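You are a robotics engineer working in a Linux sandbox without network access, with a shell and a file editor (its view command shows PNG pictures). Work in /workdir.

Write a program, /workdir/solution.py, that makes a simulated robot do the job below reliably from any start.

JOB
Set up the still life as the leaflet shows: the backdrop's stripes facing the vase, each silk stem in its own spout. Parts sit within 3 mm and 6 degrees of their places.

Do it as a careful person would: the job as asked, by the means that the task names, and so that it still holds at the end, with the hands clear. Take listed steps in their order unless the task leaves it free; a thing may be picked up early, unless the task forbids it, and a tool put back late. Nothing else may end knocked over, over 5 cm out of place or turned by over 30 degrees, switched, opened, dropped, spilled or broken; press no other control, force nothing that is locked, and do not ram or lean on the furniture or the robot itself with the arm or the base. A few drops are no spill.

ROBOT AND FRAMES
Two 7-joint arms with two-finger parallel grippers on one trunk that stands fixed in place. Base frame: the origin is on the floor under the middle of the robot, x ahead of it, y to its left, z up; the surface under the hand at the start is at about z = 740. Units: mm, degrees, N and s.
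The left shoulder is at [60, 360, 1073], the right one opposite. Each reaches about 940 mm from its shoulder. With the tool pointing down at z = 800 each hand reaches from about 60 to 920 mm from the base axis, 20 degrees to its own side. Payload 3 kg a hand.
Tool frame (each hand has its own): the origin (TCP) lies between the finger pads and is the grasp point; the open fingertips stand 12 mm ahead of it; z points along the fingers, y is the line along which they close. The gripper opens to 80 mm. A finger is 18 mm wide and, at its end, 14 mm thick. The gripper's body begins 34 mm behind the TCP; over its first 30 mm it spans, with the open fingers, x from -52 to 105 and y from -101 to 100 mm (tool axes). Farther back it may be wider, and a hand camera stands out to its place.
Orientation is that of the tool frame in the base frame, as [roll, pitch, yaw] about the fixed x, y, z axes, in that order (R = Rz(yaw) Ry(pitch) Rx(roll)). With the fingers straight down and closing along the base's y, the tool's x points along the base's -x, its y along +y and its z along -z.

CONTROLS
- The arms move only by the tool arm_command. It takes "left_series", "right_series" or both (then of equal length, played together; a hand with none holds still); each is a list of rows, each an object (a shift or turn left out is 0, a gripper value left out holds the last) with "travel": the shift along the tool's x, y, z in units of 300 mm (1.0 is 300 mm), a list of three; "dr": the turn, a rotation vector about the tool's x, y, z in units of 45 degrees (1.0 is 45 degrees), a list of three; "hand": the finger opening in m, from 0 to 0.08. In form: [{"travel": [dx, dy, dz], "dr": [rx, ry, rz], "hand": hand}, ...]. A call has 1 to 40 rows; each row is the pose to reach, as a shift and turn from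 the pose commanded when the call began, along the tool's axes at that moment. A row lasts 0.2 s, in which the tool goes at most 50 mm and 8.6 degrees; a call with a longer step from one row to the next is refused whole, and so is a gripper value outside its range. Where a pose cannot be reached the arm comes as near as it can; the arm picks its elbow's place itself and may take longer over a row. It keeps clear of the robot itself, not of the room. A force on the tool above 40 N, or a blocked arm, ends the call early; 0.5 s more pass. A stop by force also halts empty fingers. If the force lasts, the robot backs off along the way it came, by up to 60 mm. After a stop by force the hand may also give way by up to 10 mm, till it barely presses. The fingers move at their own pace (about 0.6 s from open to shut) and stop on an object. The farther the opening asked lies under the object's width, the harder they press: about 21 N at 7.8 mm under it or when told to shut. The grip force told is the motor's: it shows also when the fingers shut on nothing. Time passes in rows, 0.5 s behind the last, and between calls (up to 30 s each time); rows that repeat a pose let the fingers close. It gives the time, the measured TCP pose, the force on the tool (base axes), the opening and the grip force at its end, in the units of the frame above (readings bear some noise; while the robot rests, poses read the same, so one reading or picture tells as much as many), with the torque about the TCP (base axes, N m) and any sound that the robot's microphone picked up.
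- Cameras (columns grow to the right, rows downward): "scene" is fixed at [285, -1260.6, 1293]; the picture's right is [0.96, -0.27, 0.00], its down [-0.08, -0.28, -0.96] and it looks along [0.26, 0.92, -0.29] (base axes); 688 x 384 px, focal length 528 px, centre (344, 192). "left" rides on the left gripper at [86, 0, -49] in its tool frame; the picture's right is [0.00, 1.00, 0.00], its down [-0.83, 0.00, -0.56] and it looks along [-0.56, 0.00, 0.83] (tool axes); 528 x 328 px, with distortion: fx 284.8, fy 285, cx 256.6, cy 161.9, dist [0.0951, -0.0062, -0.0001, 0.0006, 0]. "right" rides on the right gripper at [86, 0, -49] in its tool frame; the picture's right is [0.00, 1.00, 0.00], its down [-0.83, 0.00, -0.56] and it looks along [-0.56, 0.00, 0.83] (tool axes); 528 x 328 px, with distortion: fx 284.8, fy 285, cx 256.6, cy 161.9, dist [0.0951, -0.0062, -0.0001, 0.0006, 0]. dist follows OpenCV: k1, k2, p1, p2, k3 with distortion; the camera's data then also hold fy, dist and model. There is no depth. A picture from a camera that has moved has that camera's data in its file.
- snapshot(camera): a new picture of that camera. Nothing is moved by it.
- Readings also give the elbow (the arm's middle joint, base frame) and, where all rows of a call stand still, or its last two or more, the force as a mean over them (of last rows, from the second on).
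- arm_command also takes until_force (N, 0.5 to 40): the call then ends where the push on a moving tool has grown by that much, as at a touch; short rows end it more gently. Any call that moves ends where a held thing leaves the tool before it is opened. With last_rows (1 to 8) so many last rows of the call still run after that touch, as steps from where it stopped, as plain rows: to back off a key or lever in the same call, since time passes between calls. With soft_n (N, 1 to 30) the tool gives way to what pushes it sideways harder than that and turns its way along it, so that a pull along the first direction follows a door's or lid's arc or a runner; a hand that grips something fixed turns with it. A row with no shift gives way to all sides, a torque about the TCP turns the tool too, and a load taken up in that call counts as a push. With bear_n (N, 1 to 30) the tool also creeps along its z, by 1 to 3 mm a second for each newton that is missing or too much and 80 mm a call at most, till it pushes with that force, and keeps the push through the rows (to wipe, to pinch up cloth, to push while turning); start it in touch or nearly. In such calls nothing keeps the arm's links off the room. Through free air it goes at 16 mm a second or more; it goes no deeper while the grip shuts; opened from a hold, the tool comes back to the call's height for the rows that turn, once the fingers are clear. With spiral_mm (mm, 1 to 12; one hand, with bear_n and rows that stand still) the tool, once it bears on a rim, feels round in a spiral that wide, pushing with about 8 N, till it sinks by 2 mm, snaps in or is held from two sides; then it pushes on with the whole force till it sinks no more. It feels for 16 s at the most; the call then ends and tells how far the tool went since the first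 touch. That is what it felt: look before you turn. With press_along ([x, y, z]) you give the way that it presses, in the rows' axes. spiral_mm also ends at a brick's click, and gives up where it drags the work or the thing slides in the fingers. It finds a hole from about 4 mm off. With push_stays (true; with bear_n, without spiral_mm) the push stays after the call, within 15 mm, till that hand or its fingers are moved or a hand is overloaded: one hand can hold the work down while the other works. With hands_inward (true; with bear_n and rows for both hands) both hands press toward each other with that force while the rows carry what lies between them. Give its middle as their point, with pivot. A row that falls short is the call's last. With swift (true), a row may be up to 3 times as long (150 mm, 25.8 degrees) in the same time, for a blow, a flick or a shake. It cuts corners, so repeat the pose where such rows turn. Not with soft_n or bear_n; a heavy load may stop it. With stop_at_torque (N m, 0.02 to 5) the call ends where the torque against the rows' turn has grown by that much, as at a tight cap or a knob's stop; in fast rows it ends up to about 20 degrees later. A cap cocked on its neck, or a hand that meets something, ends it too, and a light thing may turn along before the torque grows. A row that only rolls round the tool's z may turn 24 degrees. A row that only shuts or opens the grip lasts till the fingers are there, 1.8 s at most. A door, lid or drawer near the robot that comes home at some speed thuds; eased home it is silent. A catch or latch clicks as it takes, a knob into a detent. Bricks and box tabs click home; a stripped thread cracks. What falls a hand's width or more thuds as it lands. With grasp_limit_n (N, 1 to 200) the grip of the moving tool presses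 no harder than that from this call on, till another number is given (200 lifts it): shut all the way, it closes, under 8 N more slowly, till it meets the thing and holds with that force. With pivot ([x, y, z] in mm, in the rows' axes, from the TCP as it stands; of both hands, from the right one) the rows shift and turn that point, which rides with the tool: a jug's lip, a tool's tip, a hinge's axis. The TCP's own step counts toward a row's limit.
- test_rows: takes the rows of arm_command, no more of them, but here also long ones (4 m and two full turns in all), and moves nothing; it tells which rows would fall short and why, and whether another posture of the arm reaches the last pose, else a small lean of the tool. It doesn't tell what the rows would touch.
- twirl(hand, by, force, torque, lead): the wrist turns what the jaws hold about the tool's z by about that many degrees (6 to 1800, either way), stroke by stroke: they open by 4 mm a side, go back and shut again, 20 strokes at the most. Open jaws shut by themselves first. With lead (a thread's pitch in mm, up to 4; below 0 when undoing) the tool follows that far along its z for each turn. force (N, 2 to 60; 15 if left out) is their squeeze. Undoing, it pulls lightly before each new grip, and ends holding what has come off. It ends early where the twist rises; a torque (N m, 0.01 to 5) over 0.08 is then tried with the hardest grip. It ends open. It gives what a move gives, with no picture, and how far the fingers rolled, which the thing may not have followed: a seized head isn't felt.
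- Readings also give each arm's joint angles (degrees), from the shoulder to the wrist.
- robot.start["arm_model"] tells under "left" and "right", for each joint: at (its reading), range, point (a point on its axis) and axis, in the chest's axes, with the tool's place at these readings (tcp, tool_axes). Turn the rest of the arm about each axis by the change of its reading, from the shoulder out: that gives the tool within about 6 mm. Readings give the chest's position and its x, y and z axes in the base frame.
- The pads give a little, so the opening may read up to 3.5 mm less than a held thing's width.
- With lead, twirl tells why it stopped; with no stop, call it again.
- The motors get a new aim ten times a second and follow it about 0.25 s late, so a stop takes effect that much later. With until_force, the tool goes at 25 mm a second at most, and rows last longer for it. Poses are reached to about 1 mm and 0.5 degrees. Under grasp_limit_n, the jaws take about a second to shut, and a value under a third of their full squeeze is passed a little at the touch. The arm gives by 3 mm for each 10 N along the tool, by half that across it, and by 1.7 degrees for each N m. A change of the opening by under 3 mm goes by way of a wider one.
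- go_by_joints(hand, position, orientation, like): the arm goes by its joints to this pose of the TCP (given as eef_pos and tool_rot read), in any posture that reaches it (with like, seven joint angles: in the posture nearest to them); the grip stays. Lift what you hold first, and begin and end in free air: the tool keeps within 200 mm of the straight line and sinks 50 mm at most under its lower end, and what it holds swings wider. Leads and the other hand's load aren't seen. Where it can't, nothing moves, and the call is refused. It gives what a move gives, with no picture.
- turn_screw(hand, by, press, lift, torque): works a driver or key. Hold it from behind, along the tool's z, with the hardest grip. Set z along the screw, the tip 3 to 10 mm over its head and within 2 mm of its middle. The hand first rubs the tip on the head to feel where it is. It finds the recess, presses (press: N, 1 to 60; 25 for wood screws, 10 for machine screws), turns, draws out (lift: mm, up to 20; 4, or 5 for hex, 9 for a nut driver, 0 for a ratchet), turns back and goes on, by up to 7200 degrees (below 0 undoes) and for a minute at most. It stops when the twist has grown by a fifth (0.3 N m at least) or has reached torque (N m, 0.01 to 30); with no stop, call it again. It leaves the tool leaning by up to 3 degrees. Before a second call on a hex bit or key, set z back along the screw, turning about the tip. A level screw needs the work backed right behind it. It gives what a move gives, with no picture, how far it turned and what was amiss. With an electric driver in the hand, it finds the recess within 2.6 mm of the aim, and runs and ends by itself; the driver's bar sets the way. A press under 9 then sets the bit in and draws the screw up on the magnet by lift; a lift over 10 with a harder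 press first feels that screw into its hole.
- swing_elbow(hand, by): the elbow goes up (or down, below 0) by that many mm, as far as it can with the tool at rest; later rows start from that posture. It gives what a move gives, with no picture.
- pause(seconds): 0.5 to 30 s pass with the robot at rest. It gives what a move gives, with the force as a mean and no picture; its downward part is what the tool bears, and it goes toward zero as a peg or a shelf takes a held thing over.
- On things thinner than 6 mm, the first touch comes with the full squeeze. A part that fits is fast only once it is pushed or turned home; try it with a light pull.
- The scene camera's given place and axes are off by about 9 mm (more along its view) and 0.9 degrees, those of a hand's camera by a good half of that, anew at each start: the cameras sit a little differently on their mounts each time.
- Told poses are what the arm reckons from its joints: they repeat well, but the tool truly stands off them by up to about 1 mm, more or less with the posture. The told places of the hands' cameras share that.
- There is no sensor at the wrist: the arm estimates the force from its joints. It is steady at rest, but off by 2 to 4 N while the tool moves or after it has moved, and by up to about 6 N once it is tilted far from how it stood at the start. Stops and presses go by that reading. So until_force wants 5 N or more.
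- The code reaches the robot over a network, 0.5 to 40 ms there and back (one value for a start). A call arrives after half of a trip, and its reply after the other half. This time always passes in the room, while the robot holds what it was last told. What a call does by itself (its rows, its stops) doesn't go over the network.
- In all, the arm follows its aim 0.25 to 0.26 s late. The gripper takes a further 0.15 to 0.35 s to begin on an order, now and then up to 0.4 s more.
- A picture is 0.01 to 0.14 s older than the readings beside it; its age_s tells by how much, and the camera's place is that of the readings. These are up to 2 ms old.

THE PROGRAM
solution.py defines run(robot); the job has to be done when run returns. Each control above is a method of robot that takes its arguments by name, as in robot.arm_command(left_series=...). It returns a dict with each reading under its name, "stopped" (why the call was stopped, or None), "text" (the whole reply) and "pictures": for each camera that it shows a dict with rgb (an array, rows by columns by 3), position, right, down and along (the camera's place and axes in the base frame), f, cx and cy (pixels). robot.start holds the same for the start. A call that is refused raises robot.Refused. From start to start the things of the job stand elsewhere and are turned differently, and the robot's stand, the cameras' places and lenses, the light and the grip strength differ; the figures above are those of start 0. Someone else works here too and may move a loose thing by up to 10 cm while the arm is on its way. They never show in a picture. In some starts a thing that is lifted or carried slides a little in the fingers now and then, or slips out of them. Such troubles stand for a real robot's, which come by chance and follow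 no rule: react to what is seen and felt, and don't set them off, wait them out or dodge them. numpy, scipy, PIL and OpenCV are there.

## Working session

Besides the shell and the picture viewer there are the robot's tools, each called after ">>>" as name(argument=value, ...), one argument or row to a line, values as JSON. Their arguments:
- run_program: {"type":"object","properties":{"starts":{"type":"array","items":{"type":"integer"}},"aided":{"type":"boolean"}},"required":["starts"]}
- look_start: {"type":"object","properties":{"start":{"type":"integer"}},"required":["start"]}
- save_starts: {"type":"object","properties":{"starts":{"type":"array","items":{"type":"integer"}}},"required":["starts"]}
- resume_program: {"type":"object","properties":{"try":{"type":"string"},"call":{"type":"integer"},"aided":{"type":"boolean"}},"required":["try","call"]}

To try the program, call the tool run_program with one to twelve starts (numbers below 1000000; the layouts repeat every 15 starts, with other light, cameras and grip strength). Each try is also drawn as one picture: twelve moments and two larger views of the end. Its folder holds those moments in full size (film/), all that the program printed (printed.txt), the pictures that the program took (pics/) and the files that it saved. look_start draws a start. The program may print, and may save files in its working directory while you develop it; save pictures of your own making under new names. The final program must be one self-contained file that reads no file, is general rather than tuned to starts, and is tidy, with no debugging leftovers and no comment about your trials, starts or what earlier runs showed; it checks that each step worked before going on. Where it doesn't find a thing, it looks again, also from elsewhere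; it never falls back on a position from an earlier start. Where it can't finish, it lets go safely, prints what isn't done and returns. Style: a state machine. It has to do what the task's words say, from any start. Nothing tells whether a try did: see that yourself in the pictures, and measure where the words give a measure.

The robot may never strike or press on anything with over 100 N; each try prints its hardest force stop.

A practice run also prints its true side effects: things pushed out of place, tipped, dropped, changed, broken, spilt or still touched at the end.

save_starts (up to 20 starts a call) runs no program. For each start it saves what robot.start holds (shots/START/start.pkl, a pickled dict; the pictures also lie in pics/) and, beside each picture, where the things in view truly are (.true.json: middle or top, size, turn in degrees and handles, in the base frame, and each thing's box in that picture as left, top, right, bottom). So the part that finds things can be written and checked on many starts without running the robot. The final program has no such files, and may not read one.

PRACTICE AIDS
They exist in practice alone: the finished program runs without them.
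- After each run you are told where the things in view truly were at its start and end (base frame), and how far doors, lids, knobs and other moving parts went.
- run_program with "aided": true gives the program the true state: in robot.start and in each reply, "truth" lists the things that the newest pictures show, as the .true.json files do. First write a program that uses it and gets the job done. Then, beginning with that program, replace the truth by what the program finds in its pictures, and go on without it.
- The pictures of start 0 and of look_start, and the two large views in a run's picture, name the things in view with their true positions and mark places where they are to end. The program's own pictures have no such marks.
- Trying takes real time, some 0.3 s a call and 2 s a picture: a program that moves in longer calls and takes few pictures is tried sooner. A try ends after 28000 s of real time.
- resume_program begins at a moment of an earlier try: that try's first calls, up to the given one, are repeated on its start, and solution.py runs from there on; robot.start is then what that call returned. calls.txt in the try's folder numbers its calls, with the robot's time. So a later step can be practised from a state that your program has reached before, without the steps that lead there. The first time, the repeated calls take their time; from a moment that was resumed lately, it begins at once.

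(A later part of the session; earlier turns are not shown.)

```bash
cd /workdir/dev; cat src/h_job.py
```

```text
# ---------------------------------------------------------------- the job

class Job(Planner):
    """The state machine. Each state is a method that does one step, checks it and returns the next state."""

    MOST_MOVES, MOST_SEARCHES, MOST_ENTRIES, MOST_TROUBLES = 20, 9, 3, 40
    # From what misfit on a part is reported: a solid one, and a stem with the play of its spout.
    ROUGH = ((3, 6), (5, 10))

    def __init__(self, robot):
        super().__init__(robot)
        self.robot = robot
        self.calibrated, self.reviewed, self.in_doubt, self.amiss = [], False, False, None
        self.move, self.holding, self.way_back = None, False, []
        self.views, self.hints = [], []
        self.moves = self.searches = self.troubles = self.entries = 0

    def run(self):
        state = self.survey
        while state:
            try:
                state = state()
            except (Trouble, self.robot.Refused) as why:
                print(f"{state.__name__}: {why}")
                self.troubles += 1
                state = self.recover if self.troubles < self.MOST_TROUBLES else self.finish

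    # ------------------------------------------------ finding and choosing

    def survey(self):
        if self.stage is None:
            self.find_stage()
        for arm in self.arms.values():
            if arm.name not in self.calibrated:
                self.views += self.calibrate(arm)
                self.calibrated.append(arm.name)
        return self.search

    def search(self):
        """Looks for the parts whose places are unknown: where there is a hint of one, else all over the table."""
        missing = [name for name in PARTS if name not in self.places]
        self.searches += 1
        if self.hints:
            spot = self.hints.pop(0)
            self.views += self.look_round(self.nearest_arm(spot), spot[None], 300, count=3)
            self.identify(missing, self.views)
        else:
            self.searching = True
            views = self.overview(20 * (self.searches > 1))
            self.views = self.views[-20:] + views
            self.identify(missing, self.views)
            if any(name not in self.places for name in STEMS):
                self.hints = green_spots(views, self.stage, self.places)
        return self.choose

    def choose(self):
        """Takes the leaflet's next step, or what has to be done to make way for it."""
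        missing = [name for name in PARTS if name not in self.places]
        if missing and self.searches < self.MOST_SEARCHES:
            return self.search
        self.searching, self.views, self.hints, self.move = False, [], [], None
        name = next((name for name in PARTS if not self.is_seated(name)), None)
        self.moves += 1
        if name in missing or self.moves > self.MOST_MOVES or name is None and self.reviewed:
            return self.finish
        if name is None or self.in_doubt:
            return self.review
        self.move = self.next_move(name)
        return self.inspect_part if self.move else self.reconsider

    def reconsider(self):
        """There seems to be no way to take the next part, so it is measured anew, from other sides."""
        name = next(name for name in PARTS if not self.is_seated(name))
        print(f"no way is found to take the {name}")
        self.eyes, self.shunned = [], self.shunned + self.eyes
        self.leeway[name] *= 1.3 if (self.misfit(name) < 6 * np.array(PARTS[name].tolerance)).all() else 1
        return self.choose if self.inspect(name, self.nearest_arm(self.places[name][:3, 3])) else self.lose(name)

    def inspect_part(self):
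        """Measures the part from close by and plans again for the place found."""
        name, arm = self.move.name, self.move.arm
        self.views = self.inspect(name, arm)
        if not self.views:
            return self.lose(name)
        if self.is_seated(name) and name != self.amiss:
            return self.choose
        move = self.plan(name, self.move.to_seat, [arm], self.move.spots)
        if move is None or self.move.to_seat and any(self.plan(other, False) for other in self.in_the_way(name)):
            return self.choose
        self.move = move
        return self.fetch

    def lose(self, name, hint=None):
        """Forgets where a part is, and begins to search round that place."""
        print(f"the {name} is not where it should be")
        for arm in self.arms.values():
            self.park(arm)
        T = self.places.pop(name, None)
        spot = hint if T is None else apply(T, PARTS[name].middle)
        self.move, self.amiss, self.views, self.searches, self.searching = None, None, [], 0, True
        self.hints = [np.r_[spot[:2], STAGE_HEIGHT + 10]]
        self.in_doubt |= name == "lid" and self.is_seated("vase")
        return self.search

    # ------------------------------------------------ taking and carrying

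    def fetch(self):
        """Brings the hand before the part and has a last look at it."""
        move, arm = self.move, self.move.arm
        self.park(self.other(arm))
        arm.grip(move.grip.opening, move.grip.force)
        self.travel(arm, move.posture, move.pick_path(move.start)[0])
        view, shape = self.clear_of_stems([self.look(arm)], move.name)[0], self.shape_of(move.name)
        told = view.T
        seen = refit(move.part, move.start, self.views + [view], 1.5, shape)
        met = [] if seen is None else edges_met(shape or move.part.shape, seen, view)
        if sum(met) < 5 + 0.25 * len(met):
            return self.lose(move.name)
        seen = told @ inv(view.T) @ seen
        if isinstance(move.part, Leaf):
            seen = min((seen @ twin for twin in move.part.twins), key=lambda T: gap(T, move.start)[1])
        move.start = self.places[move.name] = seen
        return self.grasp

    def travel(self, arm, posture, T):
        """Goes to a pose; a load stays low and over the board."""
        bounds = apply(self.stage, [(-150, -330, 0), (120, 330, 230)]) if self.holding else None
        route = arm.route(posture, self.space(arm), bounds)
        if route is None:
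            raise Trouble(f"the {arm.name} arm finds no free way")
        arm.travel(route, T)

    def grasp(self):
        move, arm, grip = self.move, self.move.arm, self.move.grip
        at = move.pick_path(move.start)[2]
        self.tried[move.name].append(at)
        self.reviewed = False
        shifts = np.linspace(-2, 2, 9)
        outside = self.space(without=move.name).hand_room([at @ pose(s * Y) for s in shifts], finger_balls(grip.opening))
        aside = pose(shifts[np.argmax(np.minimum(outside, 3.3 - abs(shifts)) - 0.1 * abs(shifts))] * Y)
        _, ready, at, lifted = (T @ aside for T in move.pick_path(move.start))
        self.way_back = [ready]
        arm.slide(ready, ready @ pose(15 * Z), speed=80, hold=2)
        if arm.slide(arm.aiming_at(at), speed=25, hold=2, until_force=7):
            if gap(arm.T, at)[0] > 3:
                raise Trouble(f"the hand meets something on its way to the {move.name}")
            arm.slide(arm.T @ pose(-0.8 * Z), speed=10)
        if not grip.width[0] < arm.grip(grip.squeeze) < grip.width[1]:
            raise Trouble(f"the fingers read {arm.opening} mm on the {move.name}")
        move.hold = inv(move.part.gripped(self.places.pop(move.name))) @ arm.T @ inv(aside)
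        self.holding, self.entries = True, 0
        arm.load = move.part.balls_at(inv(move.hold))
        move.taken_at, move.reckoned, self.way_back = at, move.hold, [lifted]
        if move.to_seat and move.part.has_play:
            seat = self.nearest_seat(move.held)
            if gap(seat, move.held)[0] < 6 and self.has_room(seat):
                move.goal = seat
                return self.leave
        self.carry_along(lifted, speed=50)
        move.lifted_posture, self.way_back = arm.q, []
        return self.examine

    def still_held(self):
        return self.move.grip.width[0] < self.move.arm.opening < self.move.grip.width[1]

    def check_grip(self):
        if not self.still_held():
            raise Trouble(f"the {self.move.name} has slipped out")

    def carry_along(self, *poses, **options):
        stopped = self.move.arm.slide(*poses, **options)
        if stopped or not self.still_held():
            raise Trouble(f"the {self.move.name} does not come along: {stopped}")

    def examine(self):
        """Short of its seat, the hand's own camera looks whether a flower has turned or slid in the fingers."""
        move, arm, part = self.move, self.move.arm, self.move.part
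        self.park(self.other(arm))
        if not (move.to_seat and isinstance(part, Flower) and self.aim_at_goal(move)):
            return self.carry
        arrival = move.place_path(move.goal)[0]
        for short in (arrival @ pose(-back * Z) for back in (130, 100, 70)):
            postures = arm.trace(move.posture, [arrival, short])
            if postures is not None and arm.room(postures[-1:], self.space(arm), arm.hand)[0] > 10:
                self.travel(arm, postures[-1], short)
                break
        view = self.look(arm)
        self.check_grip()
        found = []
        for by in (0, 15):
            T = refit(part, arm.T @ pose(R=turn(Y, by)) @ inv(move.hold), [view])
            met = [] if T is None else edges_met(part.shape, T, view)
            found.append((np.mean(met) - by / 100 if sum(met) > 17 else 0, T))
        share, T = max(found, key=lambda option: option[0])
        if share > 0.45:
            move.hold = inv(T) @ arm.T
            arm.load = part.balls_at(inv(move.hold))
        else:
            print(f"the {move.name} has turned in the fingers")
            move.to_seat, move.lift = False, 130 * Z
            arm.load = np.concatenate([part.balls_at(pose(R=turn(Y, by)) @ inv(move.hold)) for by in (0, 25, 50, 75)])
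        return self.carry

    def carry(self):
        move, arm = self.move, self.move.arm
        self.park(self.other(arm))
        move.to_seat = move.to_seat and self.aim_at_goal(move)
        if not move.to_seat and not self.aim_at_goal(move):
            move.goal, move.posture = move.taken_at @ inv(move.hold), move.lifted_posture
        self.travel(arm, move.posture, move.place_path(move.goal)[0])
        self.check_grip()
        return self.align if move.to_seat else self.lay_down

    def lay_down(self):
        move, arm = self.move, self.move.arm
        arrival, over, at, _ = move.place_path(move.goal)
        self.way_back = [arrival]
        if arm.slide(over, at, speed=25, hold=2, until_force=6):
            arm.slide(shifted(arm.T, 0.7 * Z), speed=10)
        return self.leave_aside

    def leave_aside(self):
        name, arm = self.move.name, self.move.arm
        self.release()
        self.places[name] = PARTS[name].settled(self.places[name])
        return self.choose if self.inspect(name, arm) else self.lose(name)

    def release(self):
        move, arm = self.move, self.move.arm
        self.places[move.name], self.holding, arm.load = move.held, False, NOTHING
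        self.way_back = [arm.T @ pose(-50 * Z)]
        for opening in arm.opening + np.sign(move.grip.opening - arm.opening) * np.array(move.part.easing):
            arm.grip(opening)
        arm.grip(move.grip.opening)
        if arm.slide(*self.way_back, speed=50):
            raise Trouble(f"the hand does not come clear of the {move.name}")
        self.way_back = []

    # ------------------------------------------------ seating

    def agree(self, name, views, loose=0.0):
        """Corrects the views so that all show the stage, or for a stem the lid, at one place; returns those that do."""
        base, shape, T = ("lid", PARTS["lid"].shape, self.base_of(name)) if name in STEMS else ("stage", STAGE, self.stage)
        loose, views = loose * (name in STEMS), self.clear_of_stems(views, name)
        close = [view for view in views if norm(view.eye - T[:3, 3]) < 110]
        if close:
            fit(shape, T, close, np.zeros(6), (24, 16, 10), wobble=1.5)
        T, _ = fit(shape, T, views, (loose, loose, 0, 0, 0, loose), wobble=1.2)
        met = [edges_met(shape, T, view) for view in views]
        views = [view for view, m in zip(views, met) if m.sum() > (min(max(5, 0.4 * len(m)), 35) if view in close else 35)]
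        if not views:
            raise Trouble(f"the {base} is not to be seen at its place")
        if loose:
            self.places[base] = T
        return views

    def measure_hold(self, views):
        move = self.move
        T = refit(move.part, move.held, views, 3, wobble=0)
        if T is None or len(views) < 2:
            raise Trouble(f"the {move.name} is not to be made out in the hand")
        T = min((T @ twin for twin in move.part.twins), key=lambda T: gap(T, move.held)[1])
        move.hold = inv(move.part.believed(T, move.arm.T @ inv(move.reckoned))) @ move.arm.T
        move.arm.load = move.part.balls_at(inv(move.hold))
        move.goal = self.nearest_seat(move.goal)

    def nearest_seat(self, T):
        seats = self.goals(self.move.name, True)[0]
        if not len(seats):
            raise Trouble(f"the {self.move.part.base} has left its place")
        return min(seats, key=lambda seat: gap(seat, T)[1])

    def has_room(self, T):
        """Whether the hand fits in with the part at T."""
        return np.isfinite(crowding(self.space(), (T @ self.move.hold)[None], self.move.grip)[0])

    def align(self):
        """The other hand's camera watches from two sides while the part is brought in line over its seat."""
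        move, arm, watcher = self.move, self.move.arm, self.other(self.move.arm)
        path = move.place_path(move.goal)
        postures = arm.trace(arm.q, [arm.T, *path])
        sweep = np.concatenate([arm.body(q) for q in ([arm.q] if postures is None else postures)])
        arm.settle()
        first = self.watch_seat(watcher, move.name, move.goal, Space(self.solids(), sweep))
        own = self.look(arm)
        first = self.agree(move.name, first + [own], 1.0)
        if len(first) < 2:
            first = self.clear_of_stems([own], move.name) + first
        self.measure_hold(first)
        first_tool = arm.T
        if not self.has_room(move.goal):
            move.to_seat = False
            return self.carry
        self.way_back = [path[0]]
        for _ in range(4):
            self.carry_along(arm.aiming_at(move.place_path(move.goal)[1]), speed=20, hold=3, until_force=7)
            carried = [view.carried(arm.T @ inv(first_tool)) for view in first]
            self.measure_hold(self.agree(move.name, [self.look(watcher), self.look(arm)]) + carried[:1])
            distance, turned = gap(move.held, move.goal @ move.part.entry[0])
            if distance < 1.6 and turned < 1.5:
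                return self.insert
        raise Trouble(f"the {move.name} does not come in line")

    def insert(self):
        """Leads the part in step by step; where it catches, it is drawn back and tried a little to the side."""
        move, arm, part = self.move, self.move.arm, self.move.part
        self.way_back, caught = [move.goal @ part.entry[0] @ move.hold] + self.way_back, False
        for start, end in zip(part.entry, part.entry[1:]):
            goal = move.goal
            for nudge in [None, *part.nudges]:
                move.goal = goal if nudge is None else goal @ pose(nudge)
                before, after = (arm.aiming_at(move.goal @ step @ move.hold) for step in (start, end))
                if nudge is not None:
                    self.carry_along(before, speed=15, hold=2)
                stopped = arm.slide(before, after, speed=9, hold=2, until_force=part.push)
                self.check_grip()
                if not stopped or end is part.entry[-1] and gap(arm.T, after)[0] < part.slack:
                    break
                caught = True
            else:
                raise Trouble(f"the {move.name} does not go in")
        move.goal = move.held
        return self.confirm if caught and move.name in STEMS else self.leave

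    def confirm(self):
        """A stem that has caught on the rim may have gone beside its spout, so it is looked at before it is let go."""
        move = self.move
        views = self.agree(move.name, self.watch_seat(self.other(move.arm), move.name, move.goal))
        T = refit(move.part, move.held, views, 3, move.part.sunk_shape, wobble=0)
        if T is None or norm(apply(inv(T) @ self.nearest_seat(T), SPOUT_DEPTH * Z)[:2]) > 4:
            raise Trouble(f"the {move.name} is not to be seen in its spout")
        return self.leave

    def leave(self):
        """Brings the part, which is in its seat, to the pose in which it will stay, and lets go."""
        move, arm = self.move, self.move.arm
        arm.slide(arm.aiming_at(move.part.resting(move.goal) @ move.hold), speed=12, hold=2, until_force=move.part.push)
        self.release()
        return self.check

    def verify(self, name, views):
        """Measures a part in its seat, with more pictures while there is doubt; tells whether it is to be seen there."""
        part, seen = PARTS[name], False
        for arm in [None, *self.arms.values()]:
            if arm:
                self.park(self.other(arm))
                views = views + self.watch_seat(arm, name, self.places[name])
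            T = refit(part, self.places[name], self.agree(name, views), 2, part.sunk_shape, 0.7 * part.is_leaf)
            if T is not None:
                self.places[name], seen = T, True
                if self.is_seated(name):
                    break
        self.amiss = None if self.is_seated(name) else name
        return seen

    def check(self):
        """Looks whether the part has stayed in its seat."""
        move = self.move
        views = [self.look(move.arm)]
        self.park(move.arm)
        if not self.verify(move.name, views + self.watch_seat(self.other(move.arm), move.name, move.goal)):
            return self.lose(move.name)
        if not self.is_seated(move.name):
            self.leeway[move.name] *= 1.12 if move.name in STEMS else 1.06
        elif move.part.is_leaf and move.start[2, 2] < 0.6:
            return self.retake
        else:
            self.moves = self.searches = 0
            self.eyes, self.shunned = [], []
            self.leeway[move.name] = max(1.1 * self.leeway[move.name], move.part.drift)
        return self.choose

    def retake(self):
        """A leaf that was picked up lying has rolled in the fingers, so it is set straight in its spout."""
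        self.amiss, self.move = self.move.name, self.plan(self.move.name, True)
        return self.inspect_part if self.move else self.choose

    def review(self):
        """A look at the whole from either side; what has left its seat is taken up again."""
        self.in_doubt, views = False, []
        for arm in self.arms.values():
            self.park(self.other(arm))
            views += self.watch(arm, apply(self.stage, lattice((-22, -70, 70), (-22, 70, 210), 70)), 270, 15, 70)
        for name in itertools.takewhile(self.is_seated, PARTS):
            if name == "vase" and self.is_seated("lid"):
                continue
            if not self.verify(name, views):
                return self.lose(name)
            if not self.is_seated(name):
                return self.choose
        self.reviewed = True
        return self.choose

    # ------------------------------------------------ when something has gone wrong, and the end

    def recover(self):
        """Draws back, and goes on from what the fingers and the pictures tell."""
        if len(self.calibrated) < 2:
            return self.survey
        move, way_back, self.way_back = self.move, self.way_back, []
        self.eyes, self.shunned = [], self.shunned + self.eyes
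        if move is None:
            return self.choose
        arm = move.arm
        arm.wait(1.5)
        lost = self.holding and not self.still_held()
        if lost:
            self.holding, arm.load = False, NOTHING
        if way_back and not self.holding:
            arm.grip(move.grip.opening)
        if way_back:
            arm.slide(*way_back, speed=30)
        if lost:
            return self.lose(move.name, apply(move.held, move.part.middle))
        if self.holding:
            self.entries += 1
            if move.to_seat and self.entries >= self.MOST_ENTRIES:
                self.failures[move.name, arm.name] += 1
                move.to_seat, self.in_doubt = False, True
            return self.examine if self.entries < 8 else self.finish
        return self.choose

    def let_go(self):
        """Lowers the part till it rests on something, and leaves it there."""
        arm = self.move.arm
        for _ in range(4):
            if arm.slide(shifted(arm.aim, -100 * Z), speed=25, until_force=6):
                break
        self.release()

    def finish(self):
        for arm in self.arms.values():
            try:
                if self.holding:
                    self.let_go()
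                self.park(arm)
            except (Trouble, self.robot.Refused) as why:
                print(why)
        undone = [name for name in PARTS if self.stage is None or not self.is_seated(name)]
        rough = [name for name in PARTS if name not in undone and (self.misfit(name) > self.ROUGH[name in STEMS]).any()]
        for words, names in (("Not in place: ", undone), ("Only roughly in place: ", rough)):
            if names:
                print(words + ", ".join(names))
        if not undone + rough:
            print("The still life is set up.")


def run(robot):
    Job(robot).run()
```

```bash
cd /workdir/dev; cat src/g_plan.py; cat src/a_head.py
```

```text
# ---------------------------------------------------------------- planning a part's way

class Move:
    """A part's way in one hand: the hold, the part's poses at either end and the arm's posture to begin with."""

    def __init__(self, name, arm, grip, hold, lift, to_seat):
        self.name, self.part, self.arm, self.grip, self.hold = name, PARTS[name], arm, grip, hold
        self.lift, self.to_seat = lift, to_seat
        self.start = self.goal = self.posture = self.cost = None
        self.spots = []
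        self.taken_at = self.reckoned = self.lifted_posture = None

    def pick_path(self, start):
        """The tool's poses: looking, ready, at the part, lifted."""
        at = self.part.gripped(start) @ self.hold
        ready = at @ pose(-50 * Z)
        return [shifted(ready, start[:3, :3] @ self.part.peek), ready, at, shifted(at, self.lift)]

    def place_path(self, goal):
        """The tool's poses: arrival, over the place, at the place, drawn back."""
        at = goal @ self.hold
        if self.to_seat:
            over = goal @ self.part.entry[0] @ self.hold
            return [shifted(over, self.part.hover * goal[:3, 2]), over, at, at @ pose(-50 * Z)]
        return [shifted(at, self.lift), shifted(at, self.lift / 4), at, at @ pose(-50 * Z)]

    @property
    def held(self):
        """Where the part is while it is in the hand."""
        return self.arm.T @ inv(self.hold)


def crowding(space, poses, grip):
    """A cost for each tool pose: how close the hand comes to things there and on its way in; infinite if it hits."""
    space, cost = space.around(poses[:, :3, 3], 260), np.zeros(len(poses))
    checks = [(0, PALM[::9], 4, 0, 0), (0, finger_balls(np.mean(grip.width)), -0.7, 0, 7)]
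    for back in (0, 20, 45):
        checks += [(back, finger_balls(grip.opening), -0.7, 4, 7), (back, PALM, 4, 22, 1.5)]
    for back, hand, least, plenty, weight in checks:
        free = np.isfinite(cost)
        room = space.hand_room(poses[free] @ pose(-back * Z), hand)
        cost[free] += np.where(room < least, np.inf, weight * (np.maximum(0, plenty - room) + 4 * np.maximum(0, 1 - room))
                               / (1 + back / 10))
    return cost


class Planner(Bench):
    """Chooses what to move next, with which hand and which hold."""

    def __init__(self, robot):
        super().__init__(robot)
        self.tried = {name: [] for name in PARTS}
        self.failures = {(name, hand): 0 for name in PARTS for hand in HANDS}

    def lift_of(self, name):
        """Out of a hole or slot along the part, else straight up."""
        return 55 * (PARTS[name].gripped(self.places[name])[:3, 2] if self.is_sunk(name) else Z)

    def goals(self, name, to_seat, spots=()):
        """The poses that a part may be brought to, and their costs. spots: some that are known to be free."""
        spots = [(T, 0) for T in [self.seat_of(name)] if T is not None] if to_seat else [*spots, *self.free_spots(name)]
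        twins = np.array(ROLLS if name in STEMS and not to_seat else PARTS[name].twins)
        return np.reshape([T @ twins for T, _ in spots], (-1, 4, 4)), np.repeat([cost for _, cost in spots], len(twins))

    def free_spots(self, name):
        """Poses in which a part can lie on the board, with room for the hand even later on; each with a cost."""
        part = PARTS[name]
        if part.rest is None:
            return []
        centre = apply(part.rest, part.middle) * [1, 1, 0]
        poses = spread_out(self.stage, (-170, -330, BOARD_LEVEL), (60, 330, BOARD_LEVEL), 25, range(0, 360, 45))
        set_up = Space([block(self.stage, (-55, -115, 0), (70, 115, 230))])
        hand_room = set_up.hand_room(poses @ pose(-15 * X, TOOL_DOWN), PALM[::3])
        poses = poses @ shifted(part.rest, -centre)
        points = part.balls[::3, :3] @ poses[:, :3, :3].transpose(0, 2, 1) + poses[:, None, :3, 3]
        on_board = apply(inv(self.stage), points)[..., :2]
        edge = np.minimum(on_board - BOARD[0][:2], BOARD[1][:2] - on_board).min((1, 2))
        things = [block(self.stage, *box) for box in ON_TABLE[1:]] + [block(self.stage, (30, -170, 0), (200, 170, 250))]
        things += [b for other, T in self.places.items() if other != name for b in PARTS[other].blocks(T)]
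        room = Space(things).hand_room(poses, part.balls[::3])
        side = on_board[..., 1].mean(1)
        costs = np.maximum(0, [45 - room, 50 - edge, 1.5 * (20 - hand_room), -0.015 * side * part.seat[1, 3]]).sum(0)
        scores = np.where((room > 12) & (edge > 20), 300 - costs + self.random.uniform(0, 3, len(costs)), 0)
        spots = [T for half in (side > 0, side < 0) for T in peaks(poses, scores * half, 10, 45)]
        return [(T, costs[np.argmin(abs(poses - T).sum((1, 2)))]) for T in spots]

    @staticmethod
    def reach(arm, paths, costs, space, near, tries=2):
        """The best of some paths that the arm can follow, as (cost, index, first posture)."""
        found, barred = [], []
        for k in np.argsort(costs):
            if not np.isfinite(costs[k]) or len(found) >= tries or len(barred) >= 3 * tries:
                break
            path = paths(k)
            if not any(np.less(gap(path[2], T), (20, 14)).all() for T in barred):
                way = arm.posture(path, space, near, key=2)
                if way:
                    found.append((costs[k] + way[1], k, way[0][0]))
                else:
                    barred.append(path[2])
        return min(found, default=None)

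    @staticmethod
    def tool_costs(poses, grip, arm, space):
        """For tool poses: near the end of the reach, pointing upward, or among things."""
        wrists, spare = arm.chain.wrists(poses)
        possible = (poses[:, 2, 2] < 0.4) & (spare > 4)
        costs = np.where(possible, 2 * np.maximum(0, 20 - spare) + 60 * np.maximum(0, poses[:, 2, 2] + 0.2), np.inf)
        if possible.any():
            costs[possible] += crowding(space, poses[possible], grip)
            costs[possible] += 3 * np.maximum(0, 72 - space.distance(wrists[possible]))
        return costs

    def placing_costs(self, move, goals, space):
        poses = goals[0] @ move.hold
        return self.tool_costs(poses, move.grip, move.arm, space) + 25 * abs(poses[:, 1, 2]) + goals[1]

    @staticmethod
    def crossing(move, goals):
        """The cost of coming to a seat on or from the other arm's side, where that one has to watch."""
        side = 1 if move.arm.name == "left" else -1
        inward = side * (goals[0] @ move.hold)[:, 1, 2]
        return np.where(inward > 0.5, np.inf, 250 * np.maximum(0, inward - 0.15) + 3 * max(0, -side * move.part.seat[1, 3]))

    def moves_with(self, arm, grip, name, to_seat, goals, space):
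        """A few good ways to take a part to one of the goals with this arm and grip."""
        starts, lift = self.places[name] @ np.array(PARTS[name].twins), self.lift_of(name)
        poses = (np.array([PARTS[name].gripped(T) for T in starts]) @ grip.holds[:, None]).reshape(-1, 4, 4)
        costs = np.repeat(grip.costs, len(starts)) + self.tool_costs(poses, grip, arm, space)
        costs += 25 * (poses[:, 2, 2] + 1) * (len(starts) > 2)
        for tool in self.tried[name]:
            costs += 40 * (norm(poses[:, :3, 3] - tool[:3, 3]) < 6) * (norm(poses[:, :3, 2] - tool[:3, 2]) < 0.2)
        costs, options, moves = costs.reshape(len(grip.holds), -1), [], []
        for k in np.argsort(costs.min(1)):
            if not np.isfinite(costs[k].min()) or len(options) >= 50:
                break
            move = Move(name, arm, grip, grip.holds[k], lift, to_seat)
            ends = self.placing_costs(move, goals, space)
            if to_seat:
                ends += self.crossing(move, goals) + 60 * self.failures[name, arm.name]
            if np.isfinite(ends.min()):
                options.append((costs[k].min() + ends.min(), k, move, ends))
        for _, k, move, ends in sorted(options):
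            pick = self.reach(arm, lambda j: move.pick_path(starts[j]), costs[k], space, arm.home)
            place = pick and self.reach(arm, lambda j: move.place_path(goals[0][j]), ends, space, pick[2])
            if place:
                move.start, move.posture, move.goal = starts[pick[1]], pick[2], goals[0][place[1]]
                move.cost, move.spots = pick[0] + place[0], [] if to_seat else [(move.goal, goals[1][place[1]])]
                moves.append(move)
            if len(moves) >= 5:
                break
        return moves

    def plan(self, name, to_seat, arms=None, spots=()):
        """The best way to take a part to its seat or to a free spot, or None."""
        goals, space, moves = self.goals(name, to_seat, spots), self.space(without=name), []
        for grip in PARTS[name].grips[:1 if to_seat else None]:
            if len(goals[0]) and not any(move.cost < 130 for move in moves):
                for arm in arms or self.arms.values():
                    moves += self.moves_with(arm, grip, name, to_seat, goals, space)
        return min(moves, key=lambda move: move.cost, default=None)

    @contextlib.contextmanager
    def supposing(self, places):
        kept, self.places = self.places, places
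        try:
            yield
        finally:
            self.places = kept

    def aim_at_goal(self, move):
        """Chooses the goal for a part that is in the hand, and the posture there; tells whether there is one."""
        goals, space = self.goals(move.name, move.to_seat, move.spots), self.space()
        if not len(goals[0]):
            return False
        costs = self.placing_costs(move, goals, space)
        if move.to_seat:
            costs += np.minimum(self.crossing(move, goals), 200)
        place = self.reach(move.arm, lambda j: move.place_path(goals[0][j]), costs, space, move.arm.q, 6)
        if place:
            move.goal, move.posture = goals[0][place[1]], place[2]
        return bool(place)

    def in_the_way(self, name):
        """The loose parts that have to be put aside before this one is moved."""
        part, T, seat = PARTS[name], self.places[name], self.seat_of(name)
        rise = unit(self.lift_of(name))
        swept = Space([b for by in range(9, 70, 3) for b in part.blocks(shifted(T, by * rise))])
        landing = Space([b for by in range(0, 70, 10) for b in part.blocks(seat @ pose(by * Z))])
        for other in PARTS:
            if other == name or other not in self.places or self.is_seated(other):
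                continue
            spheres = PARTS[other].balls_at(self.places[other])
            near = [(space.distance(spheres[:, :3]) - spheres[:, 3]).min() for space in (swept, landing)]
            x, y, _ = apply(inv(self.stage), spheres[:, :3]).T
            if near[0] < (8 if name == "backdrop" else -0.5) or near[1] < 12:
                yield other
            elif name == "backdrop" and near[1] < 200 and x.max() > 40:
                if x.mean() > 58 and abs(y.mean()) < 190 or self.effort(other, seat) > self.effort(other, T) + 60:
                    yield other

    def effort(self, name, backdrop):
        """How hard it would be to put a part aside with the backdrop at this pose."""
        with self.supposing({**self.places, "backdrop": backdrop}):
            move = self.plan(name, False)
        return move.cost if move else np.inf

    def hindering(self, name):
        """The loose parts that the arm would meet if it took this one as though it lay alone, the nearest first."""
        fixed = {other: T for other, T in self.places.items() if other == name or self.is_seated(other)}
        with self.supposing(fixed):
            move = self.plan(name, True) or self.plan(name, False)
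        if not move:
            return []
        hand = hand_balls(move.grip.opening, move.part.balls_at(inv(move.hold)))
        body = np.concatenate([move.arm.body(q, hand) for q in move.arm.trace(move.posture, move.pick_path(move.start))])
        room = {other: (Space(PARTS[other].blocks(T)).distance(body[:, :3]) - body[:, 3]).min()
                for other, T in self.places.items() if other not in fixed}
        return sorted((other for other in room if room[other] < 30), key=room.get)

    def next_move(self, name):
        """First what lies in the way; then the part itself, by way of a free spot if no hold suits both ends."""
        def options():
            yield from (self.plan(other, False) for other in self.in_the_way(name))
            yield self.plan(name, True) or self.plan(name, False)
            yield from (self.plan(other, False) for other in self.hindering(name))

        return next(filter(None, options()), None)
"""Sets up the still life in the leaflet's order: backdrop, vase, lid, rose, daisy, poppy, sprig, fern.

Units are mm, degrees and N. A pose is a 4 x 4 matrix in the base frame.
"""
import contextlib
import copy
import itertools

import cv2
import numpy as np
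from scipy.ndimage import map_coordinates
from scipy.spatial.distance import cdist
from scipy.spatial.transform import Rotation

X, Y, Z = np.eye(3)
HANDS = ("left", "right")


class Trouble(Exception):
    """A step did not work out."""


class Barred(Trouble):
    """The robot would not make a move."""


# ---------------------------------------------------------------- geometry

def norm(v):
    return np.linalg.norm(v, axis=-1)


def unit(v):
    v = np.asarray(v, float)
    return v / np.maximum(norm(v), 1e-9)[..., None]


def turn(axis, deg):
    """Rotation matrices about one unit axis, for an angle or an array of angles."""
    x, y, z = axis
    k = np.array([[0, -z, y], [z, 0, -x], [-y, x, 0.0]])
    a = np.radians(deg)[..., None, None] if np.ndim(deg) else np.radians(deg)
    return np.eye(3) + np.sin(a) * k + (1 - np.cos(a)) * (k @ k)


def from_rotvec(v):
    return Rotation.from_rotvec(v, degrees=True).as_matrix()


def rotvec(R):
    return Rotation.from_matrix(R[:3, :3]).as_rotvec(degrees=True)


def pose(p=(0, 0, 0), R=np.eye(3)):
    T = np.eye(4)
    T[:3, :3], T[:3, 3] = R, p
    return T


def inv(T):
    return np.linalg.inv(T)


def apply(T, points):
    return np.asarray(points, float) @ T[:3, :3].T + T[:3, 3]


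def shifted(T, by):
    return pose(T[:3, 3] + by, T[:3, :3])


def axes(z, x):
    """The rotation with this z axis and its x axis as near to x as can be."""
    z = unit(z)
    x = unit(x - z * np.dot(x, z))
    return np.c_[x, np.cross(z, x), z]


def angle(a, b):
    return np.degrees(np.arccos(np.clip(np.sum(unit(a) * unit(b), -1), -1, 1)))


def gap(A, B):
    """Distance and angle between two poses."""
    return norm(A[:3, 3] - B[:3, 3]), norm(rotvec(A[:3, :3].T @ B[:3, :3]))


def between(A, B, s):
    return pose(A[:3, 3] + s * (B[:3, 3] - A[:3, 3]), A[:3, :3] @ from_rotvec(s * rotvec(inv(A) @ B)))


def line(a, b, step):
    a, b = np.asarray(a, float), np.asarray(b, float)
    return np.linspace(a, b, max(2, int(np.ceil(norm(b - a) / step)) + 1))


def oval(rx, ry, z, n=32):
    a = np.linspace(0, 2 * np.pi, n, endpoint=False)
    return np.c_[rx * np.cos(a), ry * np.sin(a), np.full(n, float(z))]


def corners(low, high):
    return np.array(list(itertools.product(*zip(low, high))), float)


def lattice(low, high, step):
    spans = [np.linspace(a, b, int(np.ceil((b - a) / step)) + 1) for a, b in zip(low, high)]
    return np.stack(np.meshgrid(*spans, indexing="ij"), -1).reshape(-1, len(spans))
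```

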